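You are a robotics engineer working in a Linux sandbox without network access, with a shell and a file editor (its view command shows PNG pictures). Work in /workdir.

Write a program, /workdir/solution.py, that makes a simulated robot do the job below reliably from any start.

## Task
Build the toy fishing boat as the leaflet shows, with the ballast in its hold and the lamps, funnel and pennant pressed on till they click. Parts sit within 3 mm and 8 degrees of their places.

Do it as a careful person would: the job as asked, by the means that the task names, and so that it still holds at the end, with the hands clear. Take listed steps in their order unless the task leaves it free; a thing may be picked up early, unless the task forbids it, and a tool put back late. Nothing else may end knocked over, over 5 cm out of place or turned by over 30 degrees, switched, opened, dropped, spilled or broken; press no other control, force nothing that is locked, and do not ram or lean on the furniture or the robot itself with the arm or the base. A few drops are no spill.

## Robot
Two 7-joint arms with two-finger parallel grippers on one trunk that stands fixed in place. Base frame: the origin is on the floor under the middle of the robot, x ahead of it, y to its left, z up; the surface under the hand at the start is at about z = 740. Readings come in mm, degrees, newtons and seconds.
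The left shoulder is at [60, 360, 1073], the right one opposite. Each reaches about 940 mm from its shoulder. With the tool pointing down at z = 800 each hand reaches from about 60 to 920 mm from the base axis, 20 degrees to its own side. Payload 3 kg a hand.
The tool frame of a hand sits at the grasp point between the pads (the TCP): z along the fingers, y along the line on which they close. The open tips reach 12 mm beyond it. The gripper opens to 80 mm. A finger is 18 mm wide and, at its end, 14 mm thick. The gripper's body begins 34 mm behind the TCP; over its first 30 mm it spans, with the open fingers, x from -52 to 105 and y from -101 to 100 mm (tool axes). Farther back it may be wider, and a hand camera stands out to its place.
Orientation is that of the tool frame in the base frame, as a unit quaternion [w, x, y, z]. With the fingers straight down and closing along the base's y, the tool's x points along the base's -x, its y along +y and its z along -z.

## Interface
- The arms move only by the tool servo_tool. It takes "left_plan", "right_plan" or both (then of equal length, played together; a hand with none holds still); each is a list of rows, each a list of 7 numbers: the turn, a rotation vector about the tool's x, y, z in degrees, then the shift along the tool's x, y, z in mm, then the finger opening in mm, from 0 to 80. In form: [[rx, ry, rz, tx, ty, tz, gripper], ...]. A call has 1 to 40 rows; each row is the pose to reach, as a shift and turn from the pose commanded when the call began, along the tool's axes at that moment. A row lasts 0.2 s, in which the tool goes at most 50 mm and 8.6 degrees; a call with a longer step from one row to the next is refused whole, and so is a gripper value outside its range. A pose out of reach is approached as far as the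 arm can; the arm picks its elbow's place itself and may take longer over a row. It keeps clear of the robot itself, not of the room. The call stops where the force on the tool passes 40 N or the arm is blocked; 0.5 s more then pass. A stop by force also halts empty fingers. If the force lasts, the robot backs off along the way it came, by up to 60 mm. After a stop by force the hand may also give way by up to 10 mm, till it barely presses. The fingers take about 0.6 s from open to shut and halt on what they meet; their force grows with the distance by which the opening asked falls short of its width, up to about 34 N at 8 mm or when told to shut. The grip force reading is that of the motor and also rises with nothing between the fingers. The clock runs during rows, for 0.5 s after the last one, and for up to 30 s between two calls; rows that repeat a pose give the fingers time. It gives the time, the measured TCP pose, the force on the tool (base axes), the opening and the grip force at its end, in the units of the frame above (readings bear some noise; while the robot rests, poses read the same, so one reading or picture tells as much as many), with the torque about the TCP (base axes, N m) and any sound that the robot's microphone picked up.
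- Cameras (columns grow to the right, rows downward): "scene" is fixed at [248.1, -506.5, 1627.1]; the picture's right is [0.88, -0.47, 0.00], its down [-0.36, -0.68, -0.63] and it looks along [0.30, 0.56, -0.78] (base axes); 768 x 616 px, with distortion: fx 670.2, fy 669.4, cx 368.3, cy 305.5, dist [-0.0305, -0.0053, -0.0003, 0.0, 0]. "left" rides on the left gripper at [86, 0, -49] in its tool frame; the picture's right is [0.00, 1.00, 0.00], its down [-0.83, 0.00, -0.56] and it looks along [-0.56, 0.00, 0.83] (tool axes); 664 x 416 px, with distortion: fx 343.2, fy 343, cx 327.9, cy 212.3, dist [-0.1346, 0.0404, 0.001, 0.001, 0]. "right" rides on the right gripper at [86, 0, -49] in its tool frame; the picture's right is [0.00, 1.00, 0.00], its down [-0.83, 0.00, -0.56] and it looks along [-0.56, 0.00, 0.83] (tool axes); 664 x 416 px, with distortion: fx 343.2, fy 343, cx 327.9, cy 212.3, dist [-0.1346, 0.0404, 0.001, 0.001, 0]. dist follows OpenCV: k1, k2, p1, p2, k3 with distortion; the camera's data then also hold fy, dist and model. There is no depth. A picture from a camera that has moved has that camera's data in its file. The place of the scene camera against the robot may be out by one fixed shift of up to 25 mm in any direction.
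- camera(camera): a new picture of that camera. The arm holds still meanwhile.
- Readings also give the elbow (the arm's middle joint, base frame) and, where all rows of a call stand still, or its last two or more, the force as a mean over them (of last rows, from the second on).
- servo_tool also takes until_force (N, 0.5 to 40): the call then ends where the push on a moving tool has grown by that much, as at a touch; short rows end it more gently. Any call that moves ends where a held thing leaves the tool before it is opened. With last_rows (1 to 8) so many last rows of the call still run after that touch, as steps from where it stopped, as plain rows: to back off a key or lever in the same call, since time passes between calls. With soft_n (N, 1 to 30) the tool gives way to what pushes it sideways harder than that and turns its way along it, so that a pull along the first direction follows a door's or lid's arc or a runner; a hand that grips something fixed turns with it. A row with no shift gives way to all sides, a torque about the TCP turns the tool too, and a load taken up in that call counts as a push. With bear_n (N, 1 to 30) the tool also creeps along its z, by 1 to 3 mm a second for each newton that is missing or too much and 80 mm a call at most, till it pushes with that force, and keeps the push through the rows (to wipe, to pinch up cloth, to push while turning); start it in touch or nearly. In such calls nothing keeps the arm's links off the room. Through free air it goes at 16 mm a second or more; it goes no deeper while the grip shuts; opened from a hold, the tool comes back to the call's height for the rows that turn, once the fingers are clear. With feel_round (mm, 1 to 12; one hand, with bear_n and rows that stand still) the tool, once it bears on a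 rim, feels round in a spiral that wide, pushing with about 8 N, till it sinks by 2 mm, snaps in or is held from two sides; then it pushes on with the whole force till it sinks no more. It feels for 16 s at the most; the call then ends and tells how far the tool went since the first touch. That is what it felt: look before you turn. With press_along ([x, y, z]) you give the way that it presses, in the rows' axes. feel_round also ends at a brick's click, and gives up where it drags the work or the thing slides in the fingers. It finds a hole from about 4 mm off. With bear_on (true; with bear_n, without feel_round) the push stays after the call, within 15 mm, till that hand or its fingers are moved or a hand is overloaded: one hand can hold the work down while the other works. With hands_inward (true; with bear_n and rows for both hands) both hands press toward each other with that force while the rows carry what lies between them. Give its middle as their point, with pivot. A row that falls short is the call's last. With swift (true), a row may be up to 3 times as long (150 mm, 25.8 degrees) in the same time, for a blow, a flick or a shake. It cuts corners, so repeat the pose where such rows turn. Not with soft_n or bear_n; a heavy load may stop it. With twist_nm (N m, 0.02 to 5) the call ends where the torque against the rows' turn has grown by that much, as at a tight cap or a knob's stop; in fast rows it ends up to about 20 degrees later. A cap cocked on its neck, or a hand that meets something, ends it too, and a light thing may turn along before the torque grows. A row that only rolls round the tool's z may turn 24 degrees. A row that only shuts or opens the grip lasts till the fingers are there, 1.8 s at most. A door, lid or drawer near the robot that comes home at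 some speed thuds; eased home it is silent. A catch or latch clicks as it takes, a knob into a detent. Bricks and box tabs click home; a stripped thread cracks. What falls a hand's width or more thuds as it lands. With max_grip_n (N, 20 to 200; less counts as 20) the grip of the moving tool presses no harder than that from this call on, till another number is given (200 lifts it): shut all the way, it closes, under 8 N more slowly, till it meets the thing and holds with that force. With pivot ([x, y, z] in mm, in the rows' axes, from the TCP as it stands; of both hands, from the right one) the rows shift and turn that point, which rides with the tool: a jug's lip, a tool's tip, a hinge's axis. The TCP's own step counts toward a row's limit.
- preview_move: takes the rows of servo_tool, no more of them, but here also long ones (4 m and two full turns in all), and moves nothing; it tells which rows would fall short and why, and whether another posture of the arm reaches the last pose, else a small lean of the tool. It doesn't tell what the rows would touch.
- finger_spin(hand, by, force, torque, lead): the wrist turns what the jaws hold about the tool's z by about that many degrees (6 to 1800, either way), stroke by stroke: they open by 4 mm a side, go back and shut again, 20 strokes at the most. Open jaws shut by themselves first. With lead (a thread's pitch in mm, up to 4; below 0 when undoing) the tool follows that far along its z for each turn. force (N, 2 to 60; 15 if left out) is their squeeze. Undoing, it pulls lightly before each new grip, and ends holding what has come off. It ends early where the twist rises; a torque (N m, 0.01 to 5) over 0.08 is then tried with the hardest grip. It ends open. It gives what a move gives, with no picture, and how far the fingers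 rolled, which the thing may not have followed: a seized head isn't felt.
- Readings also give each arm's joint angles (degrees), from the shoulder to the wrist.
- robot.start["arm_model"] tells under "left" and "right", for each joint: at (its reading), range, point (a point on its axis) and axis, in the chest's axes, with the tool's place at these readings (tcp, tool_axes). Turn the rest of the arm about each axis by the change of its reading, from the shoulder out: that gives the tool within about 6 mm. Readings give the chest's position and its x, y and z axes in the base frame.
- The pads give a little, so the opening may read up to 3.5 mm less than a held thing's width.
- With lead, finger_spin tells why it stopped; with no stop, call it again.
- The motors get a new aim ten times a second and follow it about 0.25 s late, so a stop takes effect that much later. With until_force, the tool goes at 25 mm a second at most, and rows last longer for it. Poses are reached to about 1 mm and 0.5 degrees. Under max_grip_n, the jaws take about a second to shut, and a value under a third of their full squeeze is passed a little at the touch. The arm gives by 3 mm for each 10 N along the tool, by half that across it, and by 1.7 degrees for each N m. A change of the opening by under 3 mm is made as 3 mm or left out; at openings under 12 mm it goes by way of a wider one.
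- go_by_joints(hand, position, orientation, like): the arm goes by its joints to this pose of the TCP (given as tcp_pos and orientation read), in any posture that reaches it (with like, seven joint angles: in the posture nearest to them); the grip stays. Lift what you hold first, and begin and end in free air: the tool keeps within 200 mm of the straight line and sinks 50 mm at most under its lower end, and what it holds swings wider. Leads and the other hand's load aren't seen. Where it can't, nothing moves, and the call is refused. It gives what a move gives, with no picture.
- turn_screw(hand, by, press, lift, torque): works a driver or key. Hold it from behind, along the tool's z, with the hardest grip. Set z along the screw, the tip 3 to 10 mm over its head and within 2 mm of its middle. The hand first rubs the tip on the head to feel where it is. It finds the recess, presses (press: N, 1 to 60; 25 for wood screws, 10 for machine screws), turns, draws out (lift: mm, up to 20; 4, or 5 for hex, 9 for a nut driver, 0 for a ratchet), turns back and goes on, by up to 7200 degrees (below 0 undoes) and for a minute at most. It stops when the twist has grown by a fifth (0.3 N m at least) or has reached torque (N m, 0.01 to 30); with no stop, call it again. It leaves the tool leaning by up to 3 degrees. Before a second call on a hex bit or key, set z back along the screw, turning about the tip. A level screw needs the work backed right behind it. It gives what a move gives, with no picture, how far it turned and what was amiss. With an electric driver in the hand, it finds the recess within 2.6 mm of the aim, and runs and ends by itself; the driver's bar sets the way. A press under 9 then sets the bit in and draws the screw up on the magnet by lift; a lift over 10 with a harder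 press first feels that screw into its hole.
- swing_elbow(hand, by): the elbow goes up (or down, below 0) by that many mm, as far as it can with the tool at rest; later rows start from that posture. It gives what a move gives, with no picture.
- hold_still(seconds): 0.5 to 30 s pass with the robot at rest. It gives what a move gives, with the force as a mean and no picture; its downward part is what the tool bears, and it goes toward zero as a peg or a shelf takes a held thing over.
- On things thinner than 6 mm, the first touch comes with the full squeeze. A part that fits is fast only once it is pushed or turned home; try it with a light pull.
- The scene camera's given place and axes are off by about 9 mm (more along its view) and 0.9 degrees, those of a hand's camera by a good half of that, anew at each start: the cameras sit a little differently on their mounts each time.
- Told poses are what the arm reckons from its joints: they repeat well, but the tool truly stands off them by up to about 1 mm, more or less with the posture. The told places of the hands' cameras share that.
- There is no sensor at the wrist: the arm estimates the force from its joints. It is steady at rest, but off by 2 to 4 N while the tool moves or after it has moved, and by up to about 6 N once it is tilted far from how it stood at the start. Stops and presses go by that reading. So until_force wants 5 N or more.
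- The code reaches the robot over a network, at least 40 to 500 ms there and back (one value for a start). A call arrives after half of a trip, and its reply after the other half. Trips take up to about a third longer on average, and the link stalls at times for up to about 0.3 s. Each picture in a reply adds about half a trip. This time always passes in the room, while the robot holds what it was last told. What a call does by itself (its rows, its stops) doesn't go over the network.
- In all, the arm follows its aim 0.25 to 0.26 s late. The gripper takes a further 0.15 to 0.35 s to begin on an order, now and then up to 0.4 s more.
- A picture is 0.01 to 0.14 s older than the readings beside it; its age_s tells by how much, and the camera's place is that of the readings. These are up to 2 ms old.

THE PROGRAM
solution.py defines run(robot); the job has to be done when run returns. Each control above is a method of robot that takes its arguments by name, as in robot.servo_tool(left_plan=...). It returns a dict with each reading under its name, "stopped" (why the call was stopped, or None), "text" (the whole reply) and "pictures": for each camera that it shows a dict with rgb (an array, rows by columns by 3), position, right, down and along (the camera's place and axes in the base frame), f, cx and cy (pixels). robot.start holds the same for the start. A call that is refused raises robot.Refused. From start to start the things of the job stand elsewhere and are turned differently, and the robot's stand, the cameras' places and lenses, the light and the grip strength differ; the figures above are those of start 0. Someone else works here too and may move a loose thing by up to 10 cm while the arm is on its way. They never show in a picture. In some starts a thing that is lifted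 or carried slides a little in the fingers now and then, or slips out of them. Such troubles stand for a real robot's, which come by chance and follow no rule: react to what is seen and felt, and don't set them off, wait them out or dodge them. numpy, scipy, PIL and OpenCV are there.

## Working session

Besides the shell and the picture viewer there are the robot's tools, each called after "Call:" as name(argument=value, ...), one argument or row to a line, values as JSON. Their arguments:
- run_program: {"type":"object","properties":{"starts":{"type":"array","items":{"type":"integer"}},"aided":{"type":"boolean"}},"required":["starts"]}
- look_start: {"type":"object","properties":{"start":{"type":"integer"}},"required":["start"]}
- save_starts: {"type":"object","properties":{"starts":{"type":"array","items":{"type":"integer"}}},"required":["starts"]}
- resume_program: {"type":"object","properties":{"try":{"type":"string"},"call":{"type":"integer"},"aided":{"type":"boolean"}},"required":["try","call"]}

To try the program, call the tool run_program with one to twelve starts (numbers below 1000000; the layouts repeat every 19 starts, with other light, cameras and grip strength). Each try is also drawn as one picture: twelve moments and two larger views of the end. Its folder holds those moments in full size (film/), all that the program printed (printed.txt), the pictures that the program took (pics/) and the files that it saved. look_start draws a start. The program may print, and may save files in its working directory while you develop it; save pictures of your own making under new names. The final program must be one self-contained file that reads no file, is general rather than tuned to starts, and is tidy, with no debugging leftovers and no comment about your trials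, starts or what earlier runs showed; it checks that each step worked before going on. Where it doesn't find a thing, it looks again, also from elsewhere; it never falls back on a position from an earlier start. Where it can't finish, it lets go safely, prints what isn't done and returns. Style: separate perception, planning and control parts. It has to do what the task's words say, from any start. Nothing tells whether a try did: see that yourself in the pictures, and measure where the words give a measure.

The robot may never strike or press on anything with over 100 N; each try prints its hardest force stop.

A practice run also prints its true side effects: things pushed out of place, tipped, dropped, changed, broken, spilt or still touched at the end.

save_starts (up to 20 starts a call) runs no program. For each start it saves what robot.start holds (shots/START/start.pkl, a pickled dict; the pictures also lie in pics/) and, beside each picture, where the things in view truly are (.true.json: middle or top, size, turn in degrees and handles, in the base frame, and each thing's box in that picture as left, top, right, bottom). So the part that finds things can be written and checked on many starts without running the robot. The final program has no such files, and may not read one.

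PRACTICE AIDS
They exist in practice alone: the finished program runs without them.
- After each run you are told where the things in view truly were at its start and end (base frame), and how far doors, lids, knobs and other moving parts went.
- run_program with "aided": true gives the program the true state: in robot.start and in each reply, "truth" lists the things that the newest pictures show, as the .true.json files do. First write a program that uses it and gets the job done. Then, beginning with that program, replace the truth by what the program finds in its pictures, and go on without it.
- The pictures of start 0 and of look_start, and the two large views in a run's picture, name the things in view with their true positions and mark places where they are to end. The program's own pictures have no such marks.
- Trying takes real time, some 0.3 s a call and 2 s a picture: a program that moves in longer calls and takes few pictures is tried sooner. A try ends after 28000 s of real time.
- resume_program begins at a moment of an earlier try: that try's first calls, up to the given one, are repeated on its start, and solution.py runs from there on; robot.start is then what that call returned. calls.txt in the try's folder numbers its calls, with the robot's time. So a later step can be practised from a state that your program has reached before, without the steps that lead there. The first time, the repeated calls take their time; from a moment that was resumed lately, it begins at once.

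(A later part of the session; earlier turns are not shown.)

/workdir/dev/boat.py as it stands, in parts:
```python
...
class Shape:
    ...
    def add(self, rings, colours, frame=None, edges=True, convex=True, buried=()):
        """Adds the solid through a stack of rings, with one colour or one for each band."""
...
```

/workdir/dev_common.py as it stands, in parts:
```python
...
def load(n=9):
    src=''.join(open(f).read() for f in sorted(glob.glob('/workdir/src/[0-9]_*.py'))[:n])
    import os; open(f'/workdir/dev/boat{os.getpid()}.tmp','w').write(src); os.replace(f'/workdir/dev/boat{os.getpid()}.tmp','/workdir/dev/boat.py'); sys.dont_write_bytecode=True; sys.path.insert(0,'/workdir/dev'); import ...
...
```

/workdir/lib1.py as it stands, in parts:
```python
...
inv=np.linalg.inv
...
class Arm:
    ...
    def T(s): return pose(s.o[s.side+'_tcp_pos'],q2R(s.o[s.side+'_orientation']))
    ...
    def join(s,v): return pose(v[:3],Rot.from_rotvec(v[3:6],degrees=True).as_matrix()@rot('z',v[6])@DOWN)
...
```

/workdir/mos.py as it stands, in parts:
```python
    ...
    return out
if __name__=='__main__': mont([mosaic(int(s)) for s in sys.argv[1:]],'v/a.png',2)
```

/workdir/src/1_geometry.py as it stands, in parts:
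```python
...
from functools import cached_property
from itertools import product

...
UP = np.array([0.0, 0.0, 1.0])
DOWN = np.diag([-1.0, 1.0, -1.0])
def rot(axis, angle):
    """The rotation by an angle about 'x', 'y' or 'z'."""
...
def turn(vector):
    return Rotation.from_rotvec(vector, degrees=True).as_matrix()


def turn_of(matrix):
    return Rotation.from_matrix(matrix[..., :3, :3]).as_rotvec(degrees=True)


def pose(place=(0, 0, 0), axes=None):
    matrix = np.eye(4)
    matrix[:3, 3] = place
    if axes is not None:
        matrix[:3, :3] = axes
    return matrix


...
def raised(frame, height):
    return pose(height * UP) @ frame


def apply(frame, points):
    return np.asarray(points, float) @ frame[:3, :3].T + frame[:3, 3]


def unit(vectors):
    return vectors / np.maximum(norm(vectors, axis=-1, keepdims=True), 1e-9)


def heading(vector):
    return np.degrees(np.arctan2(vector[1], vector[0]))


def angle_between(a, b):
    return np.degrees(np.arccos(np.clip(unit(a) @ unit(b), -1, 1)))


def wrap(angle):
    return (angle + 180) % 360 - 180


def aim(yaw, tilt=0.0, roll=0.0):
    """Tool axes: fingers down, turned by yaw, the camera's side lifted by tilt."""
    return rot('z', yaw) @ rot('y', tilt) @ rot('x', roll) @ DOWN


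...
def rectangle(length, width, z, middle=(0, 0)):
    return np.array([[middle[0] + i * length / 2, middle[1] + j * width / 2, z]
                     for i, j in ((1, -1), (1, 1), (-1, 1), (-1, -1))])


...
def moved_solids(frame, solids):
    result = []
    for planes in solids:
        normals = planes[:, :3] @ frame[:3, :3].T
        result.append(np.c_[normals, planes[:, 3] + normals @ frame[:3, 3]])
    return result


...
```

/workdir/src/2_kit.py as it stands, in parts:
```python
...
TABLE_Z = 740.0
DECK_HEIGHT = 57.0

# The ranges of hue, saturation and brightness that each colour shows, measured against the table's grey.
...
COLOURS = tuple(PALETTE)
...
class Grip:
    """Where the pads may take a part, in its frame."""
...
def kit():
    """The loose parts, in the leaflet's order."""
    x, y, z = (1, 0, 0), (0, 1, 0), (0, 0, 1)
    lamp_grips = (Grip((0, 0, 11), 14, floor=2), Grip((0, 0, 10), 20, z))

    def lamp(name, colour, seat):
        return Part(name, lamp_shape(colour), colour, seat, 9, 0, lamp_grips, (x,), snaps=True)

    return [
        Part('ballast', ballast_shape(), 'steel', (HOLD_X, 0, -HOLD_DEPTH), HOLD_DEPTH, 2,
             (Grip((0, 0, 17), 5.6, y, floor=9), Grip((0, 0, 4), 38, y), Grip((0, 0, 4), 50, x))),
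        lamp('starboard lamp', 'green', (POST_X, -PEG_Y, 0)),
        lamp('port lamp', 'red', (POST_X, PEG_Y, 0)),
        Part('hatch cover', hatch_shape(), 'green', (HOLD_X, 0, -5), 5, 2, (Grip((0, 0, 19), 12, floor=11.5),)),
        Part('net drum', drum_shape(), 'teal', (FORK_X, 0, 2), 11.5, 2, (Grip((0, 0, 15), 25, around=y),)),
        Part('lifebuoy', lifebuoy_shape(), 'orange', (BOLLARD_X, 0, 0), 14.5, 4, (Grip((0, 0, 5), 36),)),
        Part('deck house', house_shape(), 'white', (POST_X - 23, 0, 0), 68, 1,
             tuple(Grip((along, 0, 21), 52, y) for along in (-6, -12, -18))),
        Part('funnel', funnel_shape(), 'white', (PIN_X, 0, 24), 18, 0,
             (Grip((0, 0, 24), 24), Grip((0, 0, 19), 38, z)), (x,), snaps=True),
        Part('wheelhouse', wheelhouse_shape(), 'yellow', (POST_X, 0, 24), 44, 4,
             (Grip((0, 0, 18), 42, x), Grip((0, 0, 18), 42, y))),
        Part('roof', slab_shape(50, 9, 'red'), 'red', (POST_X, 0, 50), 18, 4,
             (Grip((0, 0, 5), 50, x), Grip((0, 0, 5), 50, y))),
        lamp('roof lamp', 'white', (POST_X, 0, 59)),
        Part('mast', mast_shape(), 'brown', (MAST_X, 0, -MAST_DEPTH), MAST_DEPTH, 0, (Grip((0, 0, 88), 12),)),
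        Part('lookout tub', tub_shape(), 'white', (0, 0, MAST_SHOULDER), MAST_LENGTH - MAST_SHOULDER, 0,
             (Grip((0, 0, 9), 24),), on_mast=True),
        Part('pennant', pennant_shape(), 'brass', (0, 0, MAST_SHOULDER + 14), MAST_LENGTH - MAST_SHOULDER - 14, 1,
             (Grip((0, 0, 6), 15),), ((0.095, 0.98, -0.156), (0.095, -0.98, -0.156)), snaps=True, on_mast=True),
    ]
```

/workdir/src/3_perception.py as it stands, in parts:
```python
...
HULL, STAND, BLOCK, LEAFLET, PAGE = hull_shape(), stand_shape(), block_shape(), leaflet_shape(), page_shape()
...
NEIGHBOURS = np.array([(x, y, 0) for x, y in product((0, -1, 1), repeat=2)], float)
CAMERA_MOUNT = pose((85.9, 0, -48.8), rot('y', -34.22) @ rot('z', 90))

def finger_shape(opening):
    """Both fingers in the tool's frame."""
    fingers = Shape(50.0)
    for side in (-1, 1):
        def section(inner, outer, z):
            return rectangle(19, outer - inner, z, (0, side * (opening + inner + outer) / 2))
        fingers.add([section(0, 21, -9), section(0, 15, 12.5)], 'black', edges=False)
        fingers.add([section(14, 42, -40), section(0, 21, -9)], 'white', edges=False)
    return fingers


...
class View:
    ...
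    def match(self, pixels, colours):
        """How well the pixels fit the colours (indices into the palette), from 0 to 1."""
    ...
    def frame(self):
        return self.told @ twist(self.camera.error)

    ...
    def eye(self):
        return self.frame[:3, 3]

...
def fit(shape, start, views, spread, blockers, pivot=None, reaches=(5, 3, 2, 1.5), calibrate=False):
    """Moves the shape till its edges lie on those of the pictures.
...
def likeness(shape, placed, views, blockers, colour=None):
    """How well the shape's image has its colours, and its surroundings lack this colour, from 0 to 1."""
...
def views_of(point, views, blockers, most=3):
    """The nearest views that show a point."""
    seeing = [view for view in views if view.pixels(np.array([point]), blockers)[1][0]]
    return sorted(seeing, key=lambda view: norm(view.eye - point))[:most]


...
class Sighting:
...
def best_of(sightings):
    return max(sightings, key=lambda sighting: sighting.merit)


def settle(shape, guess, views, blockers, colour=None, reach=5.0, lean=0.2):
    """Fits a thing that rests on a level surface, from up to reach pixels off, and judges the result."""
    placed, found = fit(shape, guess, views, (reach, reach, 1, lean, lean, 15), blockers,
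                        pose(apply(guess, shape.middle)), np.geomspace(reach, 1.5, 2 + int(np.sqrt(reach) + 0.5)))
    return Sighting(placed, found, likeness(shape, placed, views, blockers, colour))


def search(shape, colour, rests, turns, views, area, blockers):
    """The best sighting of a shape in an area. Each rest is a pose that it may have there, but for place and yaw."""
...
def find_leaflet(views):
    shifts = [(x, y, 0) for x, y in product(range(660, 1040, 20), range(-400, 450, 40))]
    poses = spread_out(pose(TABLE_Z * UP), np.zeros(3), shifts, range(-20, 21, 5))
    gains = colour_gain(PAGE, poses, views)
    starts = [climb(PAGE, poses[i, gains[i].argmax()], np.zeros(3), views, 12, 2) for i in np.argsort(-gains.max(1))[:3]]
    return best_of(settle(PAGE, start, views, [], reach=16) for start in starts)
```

```bash
cd /workdir && python3 - <<'EOF'
s=open('src/3_perception.py').read()
s=s.replace("section(0, 21, -9), section(0, 15, 12.5)","section(1.4, 21, -9), section(1.4, 15, 12)").replace("section(14, 42, -40), section(0, 21, -9)","section(14, 42, -40), section(1.4, 21, -9)").replace("rectangle(19, outer","rectangle(18, outer")
s=s.replace("    return best_of(settle(PAGE, start, views, [], reach=16) for start in starts)\n","    return settle(PAGE, best_of(settle(PAGE, start, views, [], reach=16) for start in starts).pose, views, [], reach=12)\n")
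s+='''def find_clutter(views, blockers):
    """Points that fill the space over whatever is neither table nor a known thing."""
    x, y = np.meshgrid(np.arange(480, 1200, 8.0), np.arange(-900, 900, 8.0), indexing='ij')
    ground = np.stack([x, y, np.full(x.shape, TABLE_Z)], -1)
    seen, bare = np.zeros(x.shape), np.zeros(x.shape)
    for view in views:
        pixels, shown = view.pixels(ground, blockers)
        seen, bare = seen + shown, np.maximum(bare, shown * view.match(pixels, COLOURS.index('table')))
    taken = cv2.morphologyEx(np.uint8((seen > 0) & (bare < 0.3)), cv2.MORPH_OPEN, np.ones((6, 6)))
    rim = ground[(taken > cv2.erode(taken, np.ones((3, 3))))]
    return (rim[:, None] + np.arange(0, 260, 16)[:, None] * UP).reshape(-1, 3)


def find_in_hand(part, hold, view):
    """The part's pose in the tool's frame, sought from where it was gripped and from where it may have slid."""
    def attempt(slide, swing, looseness):
        spread = np.array([1.0, 0.5, 0.5, 0.5, 1.5, 1.0]) * [looseness, 1, looseness, 1, 2 * looseness, 1]
        start = pose(-slide * UP) @ view.tool @ pose(axes=rot('y', swing)) @ hold
        placed, found = fit(part.shape, start, [view], spread, [], view.tool, (10, 6, 4, 2.5, 1.5))
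        return Sighting(inv(view.tool) @ placed, found, likeness(part.shape, placed, [view], []))

    best = attempt(0, 0, 1)
    if best.merit < 0.72:
        slid = best_of(attempt(slide, swing, 3) for slide, swing in product((0, 3, 6, 9), (0, -8, 8)))
        best = slid if slid.merit > best.merit + 0.03 else best
    return best


def around(point, reach):
    return (point[0] - reach, point[0] + reach), (point[1] - reach, point[1] + reach)


class Scene:
    """What is known of the things in the room."""
    AREA = ((270, 1020), (-640, 700))

    def __init__(self):
        self.fixed = {}     # the hull, the leaflet and the mast's block: their poses by their shapes
        self.loose = {}     # the poses of loose parts
        self.fitted = {}    # the poses of fitted parts, on the hull
        self.clutter = np.zeros((0, 3))

    @property
    def hull(self):
        return self.fixed[HULL]

    def things(self, without=None):
        things = list(self.fixed.items()) + [(STAND, self.hull)] * (HULL in self.fixed) if self.fixed else []
        things += [(part.shape, placed) for part, placed in self.loose.items()]
        things += [(part.shape, self.hull @ placed) for part, placed in self.fitted.items()]
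        return [(shape, placed) for shape, placed in things if shape is not without]

    def blockers(self, without=None):
        return [solid for shape, placed in self.things(without) for solid in moved_solids(placed, shape.solids)]

    def obstacles(self, without=None):
        """Points on everything that stands about, each with the room to be added to it."""
        clouds = [(apply(placed, shape.cloud), 12 * (shape is LEAFLET)) for shape, placed in self.things(without)]
        return np.vstack([np.c_[cloud, np.full(len(cloud), room)] for cloud, room in clouds + [(self.clutter, 8)]])

    def seat(self, part):
        if part.on_mast:
            return self.hull @ self.fitted[self.mast] @ pose(part.seat)
        return self.hull @ pose(part.seat)

    @property
    def mast(self):
        return next(part for part in self.fitted if part.name == 'mast')

    def find_hull(self, views):
        hull = search(HULL, 'wood', [pose((TABLE_Z + DECK_HEIGHT) * UP)], 1, views, self.AREA, [])
        leaflet = find_leaflet(views)
        self.fixed.update({shape: found.pose for shape, found in ((HULL, hull), (LEAFLET, leaflet)) if found.merit > 0.3})
        return HULL in self.fixed

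    def calibrate(self, views):
        """Learns how the cameras sit on their mounts from many views of the hull."""
        self.fixed[HULL], found = fit(HULL, self.hull, views, (8, 8, 0.7, 0.1, 0.1, 3), [],
                                      reaches=(16, 10, 6, 4, 3, 2, 1.5, 1.5), calibrate=True)
        return found > 0.5

    def take_stock(self, parts, views):
        """Finds the parts, the larger ones first so that they aren't taken for smaller ones."""
        self.find_block(views, self.AREA)
        for part in sorted(parts, key=lambda part: -len(part.shape.skin) * part.shape.spacing ** 2):
            self.find(part, views, self.AREA)
        self.clutter = find_clutter(views, self.blockers())

    def find_block(self, views, area):
        block = search(BLOCK, 'wood', [pose(TABLE_Z * UP)], 4, views, area, self.blockers(BLOCK))
        if block.merit > SURE:
            self.fixed[BLOCK] = block.pose

    def find(self, part, views, area):
        """Searches an area of the table for a loose part, and notes its pose if it is there."""
        rests = [raised(rest, TABLE_Z) for rest in part.rests]
        if part.name == 'mast':
            self.find_block(views, area)
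            rests[0] = raised(rests[0], BLOCK_FLOOR)
        found = search(part.shape, part.colour, rests, part.turns, views, area, self.blockers(part.shape))
        if found.merit > SURE:
            self.loose[part] = found.pose
        return found.merit > SURE

    def confirm(self, part, views):
        """Refines a loose part's pose; tells whether the newest view shows it there."""
        blockers = self.blockers(part.shape)
        found = settle(part.shape, self.loose[part], views, blockers, part.colour, 8, 2 if part.name == 'mast' else 0.3)
        newest = settle(part.shape, found.pose, views[-1:], blockers, part.colour, 2)
        if newest.merit > SURE or newest.edges > 0.65:
            self.loose[part] = found.pose
            return True
        return False

    def refresh(self, view):
        """Follows up the loose parts that aren't where this view should show them."""
        for part, placed in list(self.loose.items()):
            middle, blockers = apply(placed, part.shape.middle), self.blockers(part.shape)
            if view.pixels(apply(placed, part.shape.corners), blockers)[1].mean() > 0.7:
                if likeness(part.shape, placed, [view], blockers) < 0.25:
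                    self.find(part, [view], around(middle, 150))

    def track_hull(self, views):
        """Refines the hull's pose, and the mast's on it, as these views show them."""
        hull, found = fit(HULL, self.hull, views, (2, 2, 1, 0.2, 0.2, 0.5), self.blockers(HULL), reaches=(6, 4, 2.5, 1.5))
        if found > 0.4:
            self.fixed[HULL] = hull
        return found > 0.4

    def check_fitted(self, part, placed, views):
        """The sighting of a part near this pose on the boat."""
        blockers = self.blockers(part.shape)
        placed, found = fit(part.shape, placed, views, (2, 2, 1, 2, 2, 4), blockers, reaches=(6, 4, 2.5, 1.5))
        return Sighting(placed, found, likeness(part.shape, placed, views, blockers))


'''
s=s.replace("CAMERA_MOUNT =","SURE = 0.5      # the least merit of a sighting that is believed\nCAMERA_MOUNT =")
s=s.replace("        things = list(self.fixed.items()) + [(STAND, self.hull)] * (HULL in self.fixed) if self.fixed else []\n","        things = list(self.fixed.items()) + ([(STAND, self.hull)] if HULL in self.fixed else [])\n")
open('src/3_perception.py','w').write(s)
s=open('src/2_kit.py').read()
s=s.replace("DECK_HEIGHT = 57.0\n","DECK_HEIGHT, BLOCK_FLOOR = 57.0, 8.0\n")
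s=s.replace("lamp_grips = (Grip((0, 0, 11), 14, floor=2), Grip((0, 0, 10), 20, z))","lamp_grips = (Grip((0, 0, 13.5), 14, floor=2), Grip((0, 0, 10), 20, z))")
open('src/2_kit.py','w').write(s)
EOF
cat > src/4_planning.py <<'EOF'
# ======================================================================================
# Planning
# ======================================================================================

SIDES = {'left': 1, 'right': -1}
LOOK_HEIGHTS = (105.0, 35.0)    # how far from a part the hand stops to look at it
GAPS = (14.0, 8.0, 3.6)         # how much wider than a part the fingers open, if there is room


class Kinematics:
    """One arm's joints, from the robot's model of it."""

    def __init__(self, model, chest):
        self.at, self.limits = np.array(model['at']), np.array(model['range']).T
        self.points, self.axes = apply(chest, model['point']), unit(np.array(model['axis']) @ chest[:3, :3].T)
        self.tool = chest @ pose(model['tcp'], np.array(model['tool_axes']).T)
        self.natural = np.array([0.0, 10, 0, 115, 0, 60, -45])

    def forward(self, joints):
        """For each row of joint angles: the tool's pose, and each joint's point and axis."""
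        frames, points, axes = np.tile(np.eye(4), (len(joints), 1, 1)), [], []
        for point, axis, angles in zip(self.points, self.axes, np.radians(joints - self.at).T[..., None, None]):
            points.append(frames[:, :3, :3] @ point + frames[:, :3, 3]), axes.append(frames[:, :3, :3] @ axis)
            screw = np.zeros((4, 4))
            screw[:3, :3] = [[0, -axis[2], axis[1]], [axis[2], 0, -axis[0]], [-axis[1], axis[0], 0]]
            screw[:3, 3] = -screw[:3, :3] @ point
            frames = frames @ (np.eye(4) + np.sin(angles) * screw + (1 - np.cos(angles)) * (screw @ screw))
        return frames @ self.tool, np.stack(points, 1), np.stack(axes, 1)

    def step(self, joints, goals, eagerness):
        """Joint angles nearer to the goals, and how far off they were."""
        tools, points, axes = self.forward(joints)
        error = np.c_[(goals[:, :3, 3] - tools[:, :3, 3]) / 5, turn_of(goals[:, :3, :3] @ tools[:, :3, :3].swapaxes(1, 2))]
        levers = np.concatenate([np.radians(np.cross(axes, tools[:, None, :3, 3] - points)) / 5, axes], 2)
        eager = levers * eagerness[:, None]
        change = (eager @ np.linalg.solve(levers.swapaxes(1, 2) @ eager + 0.002 * np.eye(6), error[..., None]))[..., 0]
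        return joints + change / np.maximum(1, abs(change[:, :6]).max(1, keepdims=True) / 25), norm(error, axis=1)

    def strain(self, joints):
        """A cost for being near the joints' limits, the stretched arm and the straight wrist; inf beyond them."""
        low, high = np.maximum(self.limits[0] + 5, [-999, -999, -999, 16, -999, 14, -999]), self.limits[1] - 5
        room = np.minimum(joints - low, high - joints)
        return np.where(room.min(1) > 0, (np.maximum(1 - room / [20, 15, 20, 25, 30, 15, 25], 0) ** 2).sum(1) * 4, np.inf)

    def solve(self, goals):
        """Natural postures for the tool's poses, and their strain."""
        joints = np.tile(self.natural, (len(goals), 1))
        for _ in range(20):
            joints, error = self.step(joints, goals, np.array([1, 1, 0.5, 1, 1, 1, 20]))
            joints[:, 3:] = np.clip(joints[:, 3:], [8, -170, 5, -999], [178, 170, 180, 999])
        joints[:, 6] = self.natural[6] + wrap(joints[:, 6] - self.natural[6])
        return joints, np.where(error < 0.5, self.strain(joints), np.inf)

    def follow(self, path, joints):
        """The postures that the arm goes through on a path, and the greatest strain on it."""
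        postures, joints, worst = [], np.array([joints], float), 0
        for tool in path:
            for _ in range(3):
                joints, error = self.step(joints, tool[None], np.array([1, 1, 1, 1, 1, 1, 2]))
            postures.append(joints[0])
            worst = max(worst, error[0])
        postures = np.array(postures)
        return postures, self.strain(postures[len(path) // 4:]).max() if worst < 1 else np.inf

    def balls(self, joints):
        """Balls that cover forearm and wrist, as rows of middle and radius."""
        tools, points, axes = self.forward(joints)
        elbow, wrist, flange = points[:, 3], points[:, 5], tools[:, :3, 3] - 207 * tools[:, :3, 2]
        middles = [(elbow + share * (wrist - elbow), 62) for share in np.linspace(0, 1, 9)]
        middles += [(wrist + 30 * side * axes[:, 5], 58) for side in (-1, 1)] + [((wrist + flange) / 2, 52)]
        middles += [(tools[:, :3, 3] - back * tools[:, :3, 2], 50) for back in (125, 165, 207, 260)]
        return np.vstack([np.c_[middle, np.full(len(middle), radius)] for middle, radius in middles])


def hand_boxes(shut, opened):
    """The hand's half at y > 0, its fingers swept between two openings: ranges of x, y and z, and room to keep."""
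    a, b = shut / 2, opened / 2
    return np.array([(-9, 9, a, b + 14, -8, 12, 0.8), (-9, 9, a + 2, b + 20, -18, -8, 1.5), (-10, 10, a + 8, b + 26, -34, -18, 2),
                     (-19, 19, -1, 101, -62, -34, 3), (-22, 22, -1, 101, -105, -62, 4), (-32, 32, -1, 92, -147, -105, 6),
                     (-52, -19, -1, 17, -80, -45, 3), (20, 82, -1, 6, -95, -66, 4), (73, 96, -1, 15, -80, -48.5, 4),
                     (96, 106, -1, 15, -74, -59, 5)])


class Surroundings:
    """Tells how much room there is between the robot and a cloud of obstacles over the table."""
    PLENTY = 25.0

    def __init__(self, obstacles):
        self.points, self.extra, self.tree = obstacles[:, :3], obstacles[:, 3], cKDTree(obstacles[:, :3])

    def for_hand(self, tool, shut, opened, table=True):
        boxes = hand_boxes(shut, opened)
        middles, halves = (boxes[:, 1:6:2] + boxes[:, 0:6:2]) / 2, (boxes[:, 1:6:2] - boxes[:, 0:6:2]) / 2
        near = np.array(self.tree.query_ball_point(apply(tool, (0, 0, -70)), 165), int)
        local = (self.points[near] - tool[:3, 3]) @ tool[:3, :3]
        local[:, 1] = abs(local[:, 1])
        close = (local[:, 2] < 12 + self.PLENTY) & (local[:, 0] > -90) & ((local[:, 1] < 45) | (abs(local[:, 0]) < 60))
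        gaps = norm(np.maximum(abs(local[close, None] - middles) - halves, 0), axis=2) - self.extra[near[close], None]
        up = np.array([tool[2, 0], -abs(tool[2, 1]), tool[2, 2]])
        heights = tool[2, 3] + middles @ up - halves @ abs(up) - TABLE_Z - boxes[:, 6]
        if not table:
            heights[0] = np.inf if heights[0] > -0.5 else heights[0]
        return min((gaps - boxes[:, 6]).min(initial=self.PLENTY), heights.min())

    def for_balls(self, balls):
        distances, nearest = self.tree.query(balls[:, :3], distance_upper_bound=balls[:, 3].max() + 2 * self.PLENTY)
        gaps = np.minimum(distances - np.r_[self.extra, 0][nearest], balls[:, 2] - TABLE_Z) - balls[:, 3]
        return gaps.min(initial=self.PLENTY)


@dataclass(eq=False)
class Move:
    """One pick and put."""
    side: str
    part: Part
    grip: Grip
    hold: np.ndarray    # the part's pose in the tool's frame
    start: np.ndarray   # the part's poses before and after
    goal: np.ndarray
    final: bool
    cost: float

    @property
    def pick(self):
        return self.start @ inv(self.hold)

    @property
    def put(self):
        return self.goal @ inv(self.hold)


def backed(tool, distance):
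    return tool @ pose((0, 0, -distance))


def upright(placed):
    return placed[2, 2] > 0.9


def holds(part, placed, tilts):
    """The ways to take a part where it rests: grip, its pose in the tool's frame, tilt and cost."""
    bottom = apply(placed, part.shape.corners)[:, 2].min()
    for rank, grip in enumerate(part.grips):
        point, line = apply(placed, grip.point), placed[:3, :3] @ (grip.across or grip.around)
        if abs(line[2]) < 0.3:
            yaws = heading(line) + np.array([90, 270] if grip.across else [0, 180])
            rolls = (0,) if grip.across or not upright(placed) else (0, -10, 10)
        elif abs(line[2]) > 0.9 and not grip.across:
            yaws, rolls = heading(placed[:3, 0]) + np.arange(0, 360, 15), (0,)
        else:
            continue
        for yaw, tilt, roll in product(yaws, tilts, rolls):
            axes = rot('z', yaw) @ rot('x', roll) @ aim(0, tilt)
            lowest = abs(axes[2]) @ (9, (grip.width + GAPS[1]) / 2 + 14, 12)
            lift = max(0, bottom + grip.floor * upright(placed) + 1.5 + lowest - point[2])
            if lift * abs(axes[2, 2]) < 10 and lift * abs(axes[2, 0]) < 7.2:
                yield grip, inv(pose(point + lift * UP, axes)) @ placed, tilt, 0.6 * rank + abs(roll) / 15


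def split(tool):
    """A tool pose as place, lean from straight down (a rotation vector) and yaw."""
    lean = unit(np.cross(-UP, tool[:3, 2])) * angle_between(-UP, tool[:3, 2])
    return np.r_[tool[:3, 3], lean, heading((turn(-lean) @ tool[:3, :3] @ DOWN)[:, 0])]


def through(stations, step=30.0):
    """Tool poses along straight legs between stations, which are given as split() gives them."""
    path = []
    for a, b in zip(stations, stations[1:]):
        count = int(np.ceil(max(norm((b - a)[:3]) / step, (norm((b - a)[3:6]) + abs(b[6] - a[6])) / 7)))
        path += [pose(v[:3], turn(v[3:6]) @ aim(v[6])) for v in np.linspace(a, b, count + 1)[1:]]
    return path


class Planner:
    """Chooses how to move a part, and the hand's way through the air."""

    def __init__(self, kinematics, scene):
        self.kinematics, self.scene = kinematics, scene

    @staticmethod
    def parking(side):
        return pose((370, 420 * SIDES[side], 1100), aim(0))

    def surroundings(self, side, without=None):
        other = self.parking('left' if side == 'right' else 'right')
        hand = [(x, y, z) for x, y, z in product(range(-50, 110, 30), range(-100, 101, 25), range(-300, 20, 30))]
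        return Surroundings(np.r_[self.scene.obstacles(without), np.c_[apply(other, hand), np.full(len(hand), 15)]])

    def next_move(self, part):
        """The move that fits the part, or else the first of those that make that possible."""
        self.rooms = {side: self.surroundings(side, part.shape) for side in SIDES}
        self.known = {}
        return self.first_move(part, self.scene.loose[part], 3)

    def first_move(self, part, placed, depth):
        """Looks ahead by up to depth moves; a detour is taken where it is the cheaper way."""
        best = None
        options = [(self.fittings if upright(placed) else self.erections, 0 if upright(placed) else 1), (self.shifts, 1)]
        for rank, (moves, more) in enumerate(options):
            if depth <= more + rank * (not upright(placed)) or best and best.cost < 7 + 6 * (not upright(placed)):
                continue
            for move in islice(self.cheapest(moves(part, placed)), 4):
                if not move.final:
                    after = self.first_move(part, rested(part, move.goal, rank == 0), 1 if upright(placed) or not rank else 2)
                    move.cost += after.cost + 2 if after else np.inf
                if move.cost < (best.cost if best else np.inf):
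                    best = move
                if move.cost < np.inf:
                    break
        return best

    def fittings(self, part, placed):
        seat = self.scene.seat(part)
        goals = [seat @ pose(axes=rot('z', yaw)) for yaw in np.arange(0, 360, 360 / (part.turns or 24))]
        return [Move(side, part, grip, hold, placed, goal, True, cost + abs(tilt) / 9)
                for grip, hold, tilt, cost in holds(part, placed, (0, 12, -12, 24, -24))
                for side, goal in product(SIDES, goals)]

    def erections(self, part, placed):
        """Moves that stand a lying part up: the fingers turn it, and it drops the last few degrees."""
        moves, spots = [], self.spots(part, placed)
        for grip, hold, _, cost in holds(part, placed, (-33, -29, -24, 40, 46, 51)):
            erect = np.degrees(np.arctan2(hold[0, 2], -hold[2, 2]))
            for short in (0, 5, 10, 15, 20) if abs(hold[1, 2]) < 0.2 else ():
                tilt = erect - np.sign(erect) * short
                for side, (spot, detour), yaw in product(SIDES, spots, range(0, 360, 30)) if -34 < tilt < 53 else ():
                    goal = on_table(part, aim(yaw, tilt) @ hold[:3, :3], spot)
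                    moves.append(Move(side, part, grip, hold, placed, goal, False, cost + detour + short ** 2 / 90))
        return moves

    def shifts(self, part, placed):
        """Moves that lay a part, as it rests, where it is easier to reach."""
        goals = [(on_table(part, rot('z', yaw) @ placed[:3, :3], spot), detour)
                 for (spot, detour), yaw in product(self.spots(part, placed), range(0, 360, 45))]
        return [Move(side, part, grip, hold, placed, goal, False, cost + detour + abs(tilt) / 12)
                for grip, hold, tilt, cost in holds(part, placed, (0, 15, -15, 30, -30))
                for side, (goal, detour) in product(SIDES, goals)] if part.name != 'mast' else []

    def spots(self, part, placed):
        """A few free places on the table that are in easy reach, each with a cost."""
        grid = np.array(list(product(range(380, 640, 35), self.scene.hull[1, 3] + np.arange(-420, 421, 35))))
        room = cKDTree(self.scene.obstacles(part.shape)[::3, :2]).query(grid)[0] - norm(part.shape.corners[:, :2], axis=1).max()
        ways = norm(grid - placed[:2, 3], axis=1) + norm(grid - self.scene.seat(part)[:2, 3], axis=1)
        costs = np.where(room > 35, ways / 300 + np.maximum(130 - room, 0) / 30 + np.maximum(430 - grid[:, 0], 0) / 60, np.inf)
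        chosen = []
        while len(chosen) < 4 and costs.min() < np.inf:
            chosen.append((grid[costs.argmin()], costs.min()))
            costs[norm(grid - chosen[-1][0], axis=1) < 110] = np.inf
        return chosen

    def cheapest(self, moves):
        """The moves that the arms can make, cheapest first, with strain and tight room added to their costs."""
        stops = {}
        for move in moves:
            move.stops = [(move.side, move.grip.width, role, tuple(tool[:3].round(2).ravel()))
                          for role, tool in (('pick', move.pick), ('fit' if move.final else 'put', move.put))]
            stops.update(zip(move.stops, ((move, move.pick), (move, move.put))))
        postures, strains = {}, {}
        for side, kinematics in self.kinematics.items():
            keys = [key for key in stops if key[0] == side]
            if keys:
                tools = np.array([self.approach(key[2], *stops[key])[i] for key in keys for i in (0, -1)])
                joints, strain = kinematics.solve(tools)
                postures.update(zip(keys, joints.reshape(-1, 2, 7)))
                strains.update(zip(keys, strain.reshape(-1, 2) @ (0.7, 0.3)))
        queue = [(move.cost + sum(strains[key] for key in move.stops), False, i) for i, move in enumerate(moves)]
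        heapify(queue)
        while queue and queue[0][0] < np.inf:
            cost, complete, i = heappop(queue)
            if complete:
                moves[i].cost = cost
                yield moves[i]
                continue
            for key in moves[i].stops:
                if key not in self.known and cost < np.inf:
                    self.known[key] = self.tightness(key[2], *stops[key], postures[key])
                cost += self.known.get(key, 0)
            heappush(queue, (cost, True, i))

    @staticmethod
    def approach(role, move, tool):
        """Poses that the hand passes near a stop, from the stop itself to the farthest."""
        if role == 'pick':
            return [backed(tool, distance) for distance in (0, 12, 35, 70, LOOK_HEIGHTS[0])]
        height = 50 + move.part.lead * (role == 'fit')
        return [tool] + [backed(tool, distance) for distance in (20, 50)] + [raised(tool, h) for h in np.linspace(0, height, 5)[1:]]

    def tightness(self, role, move, tool, postures):
        """A cost for little room at a stop and on the way there; inf if there is none."""
        room, width = self.rooms[move.side], move.grip.width
        opened = width + (GAPS[2] if move.part.name == 'ballast' and role == 'fit' else GAPS[1])
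        least = room.for_balls(self.kinematics[move.side].balls(postures)) - 10
        for passed in self.approach(role, move, tool):
            least = min(least, room.for_hand(passed, width, opened, table=False)) if least > 0 else least
        if role == 'pick' and least > 0:
            own = np.c_[apply(move.start, move.part.shape.cloud), np.zeros(len(move.part.shape.cloud))]
            if min(Surroundings(own).for_hand(backed(tool, d), width + 3, opened, False) for d in (0, 12, 25)) < 0:
                return np.inf
        return 4 * max(1 - least / 10, 0) ** 2 if least > 0 else np.inf

    def opening(self, side, part, tool, width):
        """How wide the fingers may open around a part here."""
        room = self.surroundings(side, part.shape)
        gap = next((gap for gap in GAPS if min(room.for_hand(backed(tool, d), width, width + gap, False)
                                               for d in (0, 15, 35)) > gap / 7), GAPS[-1])
        return min(80.0, width + gap)

    def route(self, side, start, joints, goal, opening, load=None):
        """A path through the air, as low as leaves room; load is the points of a held part in the tool's frame."""
        kinematics, room, found = self.kinematics[side], self.surroundings(side), []

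        def room_at(tool):
            least = room.for_hand(tool, 0, opening)
            return least if load is None else min(least, room.for_balls(np.c_[apply(tool, load), np.zeros(len(load))]))

        wanted = min(18, room_at(start) - 1, room_at(goal) - 1)
        first, last = split(start), split(goal)
        short_way = wrap(last[6] - first[6])
        for winding in (short_way, short_way - 360 * np.sign(short_way)):
            last[6] = first[6] + winding
            for rise, pull in ((0, 0), (35, 0), (70, 0), (35, 70), (110, 0), (80, 130), (150, 70), (200, 150)):
                tops = [np.r_[end[:2] + pull * unit(kinematics.points[0, :2] - end[:2]), max(first[2], last[2]) + rise, end[3:]]
                        for end in (first, last)]
                path = through([first] + tops + [last]) or [goal]
                postures, strain = kinematics.follow(path, joints)
                if not kinematics.limits[0, 6] < postures[-1, 6] < kinematics.limits[1, 6]:
                    break
                if strain < np.inf:
                    least = min([room.for_balls(kinematics.balls(postures))] + [room_at(tool) for tool in path])
                    if least >= wanted:
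                        return path
                    found.append((least, path))
        least, path = max(found, key=lambda option: option[0], default=(0, None))
        return path if least > min(wanted, 4) else None


def on_table(part, axes, spot):
    """The part's pose with these axes when it touches the table, its middle over the spot."""
    return pose(np.r_[spot - (axes @ part.shape.middle)[:2], TABLE_Z - (part.shape.corners @ axes[2]).min()], axes)


def rested(part, goal, erected):
    """How a part comes to rest when it is let go at this pose."""
    if not erected:
        return goal
    return pose(np.r_[goal[:2, 3], TABLE_Z], rot('z', heading((turn(-split(goal @ pose(axes=DOWN))[3:6]) @ goal[:3, :3])[:, 0])))


EOF
python3 - <<'EOF'
s=open('/workdir/src/1_geometry.py').read()
s=s.replace("from itertools import product","from heapq import heapify, heappop, heappush\nfrom itertools import islice, product")
open('/workdir/src/1_geometry.py','w').write(s)
EOF
cat > t7.py <<'EOF'
from dev_common import *
B=load(); K=B.kit(); cal=pickle.load(open('dev/cal.pkl','rb')); P=pickle.load(open('dev/poses.pkl','rb'))
def yt(T):
    return f"y{B.heading(-T[:3,0]):.0f} t{np.degrees(np.arcsin(T[2,0])):.0f}"
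for st in map(int,sys.argv[1:]):
    s0=pickle.load(open(f'shots/{st}/start.pkl','rb')); chest=B.pose(s0['chest position'],np.array(s0['chest axes']).T)
    kin={s:B.Kinematics(s0['arm_model'][s],chest) for s in B.SIDES}; t=P[st]['truth']
    sc=B.Scene(); sc.fixed[B.HULL]=cal[st][0]
    sc.fixed[B.LEAFLET]=B.pose(np.r_[t['leaflet']['centre'][:2],740],B.rot('z',t['leaflet']['yaw']+90))@B.pose((-96.5,0,0))
    sc.fixed[B.BLOCK]=B.pose(np.r_[t['mast block']['centre'][:2],740],B.rot('z',t['mast block']['yaw']))
    for p in K: sc.loose[p]=P[st][p.name]
    S=[s for s in pickle.load(open(f'data/s{st}.pkl','rb')) if s['tag']=='survey']; V,cams=views_of(B,S,st); sc.clutter=B.find_clutter(V,sc.blockers())
    pl=B.Planner(kin,sc); print('start',st,len(sc.clutter))
    for p in K:
        out=[]; t0=time.time()
        for k in range(4):
            m=pl.next_move(p)
            if m is None: out.append('NONE '+str(sc.loose[p][:3,3].round())); break
            out.append(f"{m.side[0]} {m.cost:.1f} w{m.grip.width:.0f} [{yt(m.pick)} > {yt(m.put)}{'' if m.final else m.goal[:2,3].round()}]")
            if m.final: break
            sc.loose[p]=B.rested(p,m.goal,m.goal[2,2]>0.9 and not B.upright(m.start))
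        del sc.loose[p]; sc.fitted[p]=np.linalg.inv(sc.hull)@sc.seat(p)
        print('  ',p.name[:9].ljust(9),' '.join(out),f'{time.time()-t0:.1f}s')
EOF
python3 t7.py 0 3
```

```text
start 0 11220
   ballast   r 3.5 w6 [y56 t-0 > y90 t0] 0.3s
   starboard r 16.8 w14 [y137 t40 > y150 t-30[ 418. -322.]] r 4.8 w14 [y-0 t24 > y135 t24] 8.3s
   port lamp r 13.6 w14 [y-151 t-29 > y0 t46[ 418. -320.]] l 4.8 w14 [y30 t24 > y-60 t24] 8.3s
   hatch cov l 0.3 w12 [y-67 t-0 > y-45 t0] 0.7s
   net drum  l 2.8 w25 [y-149 t0 > y0 t0] 0.4s
   lifebuoy  l 3.5 w36 [y20 t-0 > y-105 t-0] 1.2s
   deck hous l 13.4 w52 [y-101 t-30 > y-101 t-30[450. 450.]] l 5.8 w52 [y-101 t24 > y90 t24] 1.8s
   funnel    NONE [792. 274. 752.] 1.0s
   wheelhous l 1.0 w42 [y-14 t-0 > y-90 t-0] 0.2s
   roof      r 2.3 w50 [y-25 t-0 > y90 t0] 0.3s
   roof lamp l 9.5 w14 [y-138 t-29 > y90 t46[415.  32.]] r 3.1 w14 [y-150 t0 > y30 t0] 10.3s
   mast      NONE [ 660. -197.  748.] 1.1s
   lookout t l 0.9 w24 [y-18 t0 > y-120 t-0] 0.7s
   pennant   NONE [ 565. -291.  746.] 0.5s
start 3 12478
   ballast   r 6.7 w6 [y-154 t-12 > y90 t-12] 0.2s
   starboard NONE [ 880. -273.  747.] 1.1s
   port lamp r 17.8 w14 [y65 t15 > y-70 t15[ 587. -321.]] r 12.0 w14 [y110 t-29 > y0 t46[ 418. -330.]] l 4.8 w14 [y30 t24 > y15 t24] 13.1s
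   hatch cov r 0.3 w12 [y-44 t-0 > y-45 t0] 1.1s
   net drum  l 4.9 w25 [y8 t0 > y-0 t0] 0.5s
   lifebuoy  r 3.5 w36 [y78 t-0 > y75 t0] 1.9s
   deck hous l 3.9 w52 [y-139 t-12 > y-90 t-12] 0.5s
   funnel    NONE [479. -29. 751.] 1.4s
   wheelhous r 1.0 w42 [y103 t0 > y90 t0] 0.1s
   roof      NONE [730.  11. 739.] 0.4s
   roof lamp r 8.8 w14 [y107 t-29 > y0 t46[ 418. -190.]] l 2.1 w14 [y-0 t0 > y-75 t-0] 6.2s
   mast      NONE [ 730. -278.  747.] 1.3s
   lookout t r 2.0 w24 [y-27 t12 > y60 t12] 0.8s
   pennant   NONE [399. -30. 746.] 0.5s
```

```bash
cd /workdir && sed -i 's/Grip((0, 0, 88), 12)/Grip((0, 0, 93), 12)/' src/2_kit.py && cat > t8.py <<'EOF'
from dev_common import *
B=load(); K=B.kit(); cal=pickle.load(open('dev/cal.pkl','rb')); P=pickle.load(open('dev/poses.pkl','rb'))
def yt(T): return f"y{B.heading(-T[:3,0]):.0f} t{np.degrees(np.arcsin(T[2,0])):.0f}"
def setup(st,name):
    s0=pickle.load(open(f'shots/{st}/start.pkl','rb')); chest=B.pose(s0['chest position'],np.array(s0['chest axes']).T)
    kin={s:B.Kinematics(s0['arm_model'][s],chest) for s in B.SIDES}; t=P[st]['truth']
    sc=B.Scene(); sc.fixed[B.HULL]=cal[st][0]
    sc.fixed[B.LEAFLET]=B.pose(np.r_[t['leaflet']['centre'][:2],740],B.rot('z',t['leaflet']['yaw']+90))@B.pose((-96.5,0,0))
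    sc.fixed[B.BLOCK]=B.pose(np.r_[t['mast block']['centre'][:2],740],B.rot('z',t['mast block']['yaw']))
    for p in K: sc.loose[p]=P[st][p.name]
    for p in K:
        if p.name==name: break
        del sc.loose[p]; sc.fitted[p]=np.linalg.inv(sc.hull)@sc.seat(p)
    pl=B.Planner(kin,sc); pl.rooms={s:pl.surroundings(s,p.shape) for s in B.SIDES}; pl.known={}
    return pl,sc,p
def report(pl,moves,n=14):
    seen=set(); rows=[]
    for m in moves:
        for role,tool in(('pick',m.pick),('fit' if m.final else 'put',m.put)):
            key=(m.side,role,m.grip.width,tuple(tool[:3].round(1).ravel()))
            if key in seen: continue
            seen.add(key); rows.append((m,role,tool))
    for role in('pick','put','fit'):
        R=[r for r in rows if r[1]==role]; out=[]
        for m,_,tool in R[:300]:
            ap=pl.approach(role,m,tool); q,s=pl.kinematics[m.side].solve(np.array([ap[0],ap[-1]])); room=pl.rooms[m.side]; w=m.grip.width
            if s.max()==np.inf: continue
            own=np.c_[B.apply(m.start,m.part.shape.cloud),np.zeros(len(m.part.shape.cloud))]
            out.append(f"{m.side[0]} w{w} {yt(tool)} z{tool[2,3]:.1f} s{s.max():.1f} arm{room.for_balls(pl.kinematics[m.side].balls(q))-10:.0f} hand{min(room.for_hand(a,w,w+8,False) for a in ap):.1f}"+(f" own{min(B.Surroundings(own).for_hand(B.backed(tool,d),w+3,w+8,False) for d in(0,12,25)):.1f}" if role=='pick' else ''))
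        if R: print(role,len(R),len(out),' | '.join(out[::max(1,len(out)//n)]))
if __name__=='__main__':
  for st,n,k in((0,'funnel','erections'),(0,'pennant','erections'),(3,'roof','fittings'),(3,'roof','shifts'),(3,'starboard lamp','shifts'),(0,'deck house','fittings')):
    pl,sc,p=setup(st,n); print('==',st,n,k); report(pl,getattr(pl,k)(p,sc.loose[p]),8)
EOF
python3 t8.py
```

```text
== 0 funnel erections
pick 12 0 
put 1440 118 l w24 y150 t-30 z768.2 s3.5 arm15 hand15.3 | l w24 y-30 t-30 z768.2 s3.4 arm15 hand18.2 | l w24 y-90 t-30 z768.2 s0.0 arm15 hand18.2 | l w24 y-120 t-29 z767.4 s0.0 arm15 hand19.3 | l w24 y-150 t-29 z767.4 s0.4 arm15 hand19.3 | r w24 y120 t-29 z767.4 s0.0 arm15 hand19.3 | l w24 y-90 t-24 z768.1 s1.0 arm15 hand25.0 | l w24 y-30 t-24 z768.1 s2.1 arm15 hand25.0 | l w24 y150 t-29 z766.4 s3.6 arm15 hand15.1
== 0 pennant erections
pick 8 4 r w15 y20 t46 z753.5 s0.0 arm15 hand-2.1 own-2.1 | r w15 y20 t51 z753.2 s0.0 arm7 hand-2.1 own-2.1 | r w15 y-160 t-33 z753.6 s0.3 arm15 hand-2.1 own-2.1 | r w15 y-160 t-29 z753.5 s0.4 arm15 hand-2.1 own-2.1
put 576 169 l w15 y0 t-33 z749.5 s0.3 arm10 hand-6.3 | r w15 y60 t-33 z749.5 s1.0 arm15 hand-6.3 | r w15 y-150 t-33 z749.5 s0.3 arm15 hand-6.3 | l w15 y180 t-33 z748.4 s0.0 arm15 hand-7.4 | r w15 y60 t-33 z748.4 s1.7 arm15 hand-7.4 | r w15 y120 t-33 z748.4 s0.0 arm15 hand-7.4 | l w15 y-150 t-28 z749.4 s0.0 arm15 hand-6.2 | r w15 y-150 t-28 z749.4 s0.0 arm15 hand-6.2 | l w15 y180 t51 z748.4 s0.0 arm15 hand-6.9
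== 3 roof fittings
pick 24 15 l w50 y-83 t0 z752.1 s0.0 arm15 hand-11.4 own-0.7 | l w50 y-83 t12 z753.7 s0.0 arm15 hand-11.8 own-0.7 | r w50 y-83 t12 z753.7 s1.3 arm15 hand-11.8 own-0.7 | l w50 y-83 t-12 z753.7 s0.0 arm15 hand-9.3 own-0.7 | r w50 y97 t0 z752.1 s0.0 arm15 hand-11.4 own-0.7 | r w50 y97 t12 z753.7 s0.0 arm15 hand-9.3 own-0.7 | r w50 y97 t-12 z753.7 s0.0 arm15 hand-11.8 own-0.7 | l w50 y7 t0 z752.1 s0.0 arm15 hand-5.0 own-0.7 | r w50 y7 t0 z752.1 s0.0 arm15 hand-5.0 own-0.7 | l w50 y7 t-12 z753.7 s0.0 arm15 hand-5.0 own-0.7 | r w50 y7 t-12 z753.7 s0.0 arm5 hand-5.0 own-0.7 | l w50 y-173 t-0 z752.1 s0.0 arm15 hand-8.7 own-0.7 | r w50 y-173 t-0 z752.1 s0.0 arm15 hand-8.7 own-0.7 | l w50 y-173 t12 z753.7 s0.0 arm15 hand-0.7 own-0.7 | r w50 y-173 t12 z753.7 s0.0 arm6 hand-0.7 own-0.7
fit 24 19 l w50 y-0 t0 z859.9 s0.0 arm15 hand-0.8 | l w50 y-90 t-0 z859.9 s0.0 arm15 hand3.5 | r w50 y90 t0 z859.9 s0.0 arm15 hand3.5 | l w50 y-0 t12 z861.6 s0.0 arm15 hand-0.8 | l w50 y-90 t12 z861.6 s0.0 arm15 hand3.5 | r w50 y90 t12 z861.6 s0.0 arm15 hand3.5 | r w50 y-90 t12 z861.6 s2.4 arm15 hand3.5 | l w50 y180 t-12 z861.6 s0.0 arm15 hand-0.8 | r w50 y-0 t-12 z861.6 s0.2 arm15 hand-0.8 | r w50 y180 t-12 z861.6 s0.0 arm15 hand-0.8
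== 3 roof shifts
pick 24 11 l w50 y-83 t0 z752.1 s0.0 arm15 hand-11.4 own-0.7 | r w50 y-83 t30 z755.0 s0.0 arm15 hand-15.0 own-0.7 | l w50 y-83 t-30 z755.0 s0.0 arm15 hand-10.5 own-0.7 | r w50 y97 t0 z752.1 s0.0 arm15 hand-11.4 own-0.7 | l w50 y97 t30 z755.0 s0.0 arm15 hand-10.5 own-0.7 | r w50 y97 t-30 z755.0 s0.0 arm15 hand-15.0 own-0.7 | l w50 y7 t0 z752.1 s0.0 arm15 hand-5.0 own-0.7 | r w50 y7 t0 z752.1 s0.0 arm15 hand-5.0 own-0.7 | l w50 y-173 t-0 z752.1 s0.0 arm15 hand-8.7 own-0.7 | r w50 y-173 t-0 z752.1 s0.0 arm15 hand-8.7 own-0.7 | l w50 y-173 t30 z755.0 s1.3 arm-12 hand-3.0 own-0.7
put 192 101 l w50 y-83 t0 z753.5 s0.6 arm15 hand20.0 | r w50 y-173 t0 z753.5 s0.0 arm2 hand20.0 | r w50 y97 t0 z753.5 s0.3 arm15 hand20.0 | l w50 y7 t30 z756.4 s0.0 arm15 hand17.3 | l w50 y-38 t30 z756.4 s0.0 arm15 hand17.3 | r w50 y52 t30 z756.4 s0.0 arm7 hand17.3 | l w50 y-173 t-30 z756.4 s0.0 arm15 hand6.4 | l w50 y97 t-30 z756.4 s1.9 arm15 hand6.4 | r w50 y-128 t-30 z756.4 s0.0 arm7 hand6.4
== 3 starboard lamp shifts
pick 40 7 r w14 y50 t-15 z755.4 s2.2 arm-1 hand-14.3 own0.7 | r w14 y50 t-30 z756.4 s0.0 arm-12 hand-4.8 own0.7 | r w14 y-130 t30 z756.4 s2.5 arm-12 hand-17.0 own0.7 | r w20 y140 t15 z755.4 s2.2 arm-39 hand-18.0 own0.7 | r w20 y140 t30 z756.4 s0.0 arm-36 hand-18.0 own0.7 | r w20 y-40 t-15 z755.4 s2.2 arm-39 hand-18.0 own0.7 | r w20 y-40 t-30 z756.4 s0.0 arm-36 hand-18.0 own0.7
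put 1280 130 l w14 y95 t-0 z753.5 s2.1 arm-38 hand20.0 | r w14 y140 t-0 z753.5 s3.4 arm15 hand10.5 | l w14 y5 t15 z755.4 s1.8 arm4 hand19.3 | r w14 y95 t15 z755.4 s0.0 arm15 hand-1.2 | l w14 y-130 t-15 z755.4 s1.4 arm15 hand7.6 | l w14 y140 t30 z756.4 s0.3 arm15 hand10.4 | r w14 y140 t30 z756.4 s3.4 arm15 hand10.4 | r w14 y-40 t30 z756.4 s0.0 arm15 hand17.3 | r w14 y140 t-30 z756.4 s0.0 arm15 hand1.1
== 0 deck house fittings
pick 60 27 r w52 y-101 t0 z760.3 s1.9 arm-21 hand-0.0 own0.7 | l w52 y-101 t24 z760.3 s0.1 arm15 hand-3.0 own0.7 | r w52 y79 t-12 z760.3 s0.0 arm15 hand-2.9 own0.7 | r w52 y-101 t0 z760.3 s1.9 arm-19 hand-0.0 own0.7 | l w52 y-101 t24 z760.3 s0.1 arm15 hand-3.0 own0.7 | r w52 y79 t-12 z760.3 s0.0 arm15 hand-2.9 own0.7 | r w52 y-101 t0 z760.3 s1.9 arm-16 hand-0.0 own0.7 | l w52 y-101 t24 z760.3 s0.1 arm15 hand-3.0 own0.7 | r w52 y79 t-12 z760.3 s0.0 arm15 hand-2.8 own0.7
fit 60 38 r w52 y90 t0 z818.6 s0.0 arm15 hand2.0 | l w52 y90 t24 z818.6 s0.0 arm15 hand3.3 | l w52 y-90 t12 z818.6 s0.0 arm15 hand-3.0 | l w52 y-90 t-24 z818.6 s0.0 arm15 hand1.7 | r w52 y90 t-12 z818.6 s0.0 arm15 hand-0.0 | l w52 y-90 t-0 z818.6 s0.0 arm15 hand-3.0 | r w52 y-90 t24 z818.6 s3.9 arm9 hand-3.0 | r w52 y90 t12 z818.6 s0.0 arm15 hand6.6 | r w52 y90 t-24 z818.6 s0.0 arm8 hand-3.0 | l w52 y-90 t24 z818.6 s0.0 arm8 hand-3.0
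```

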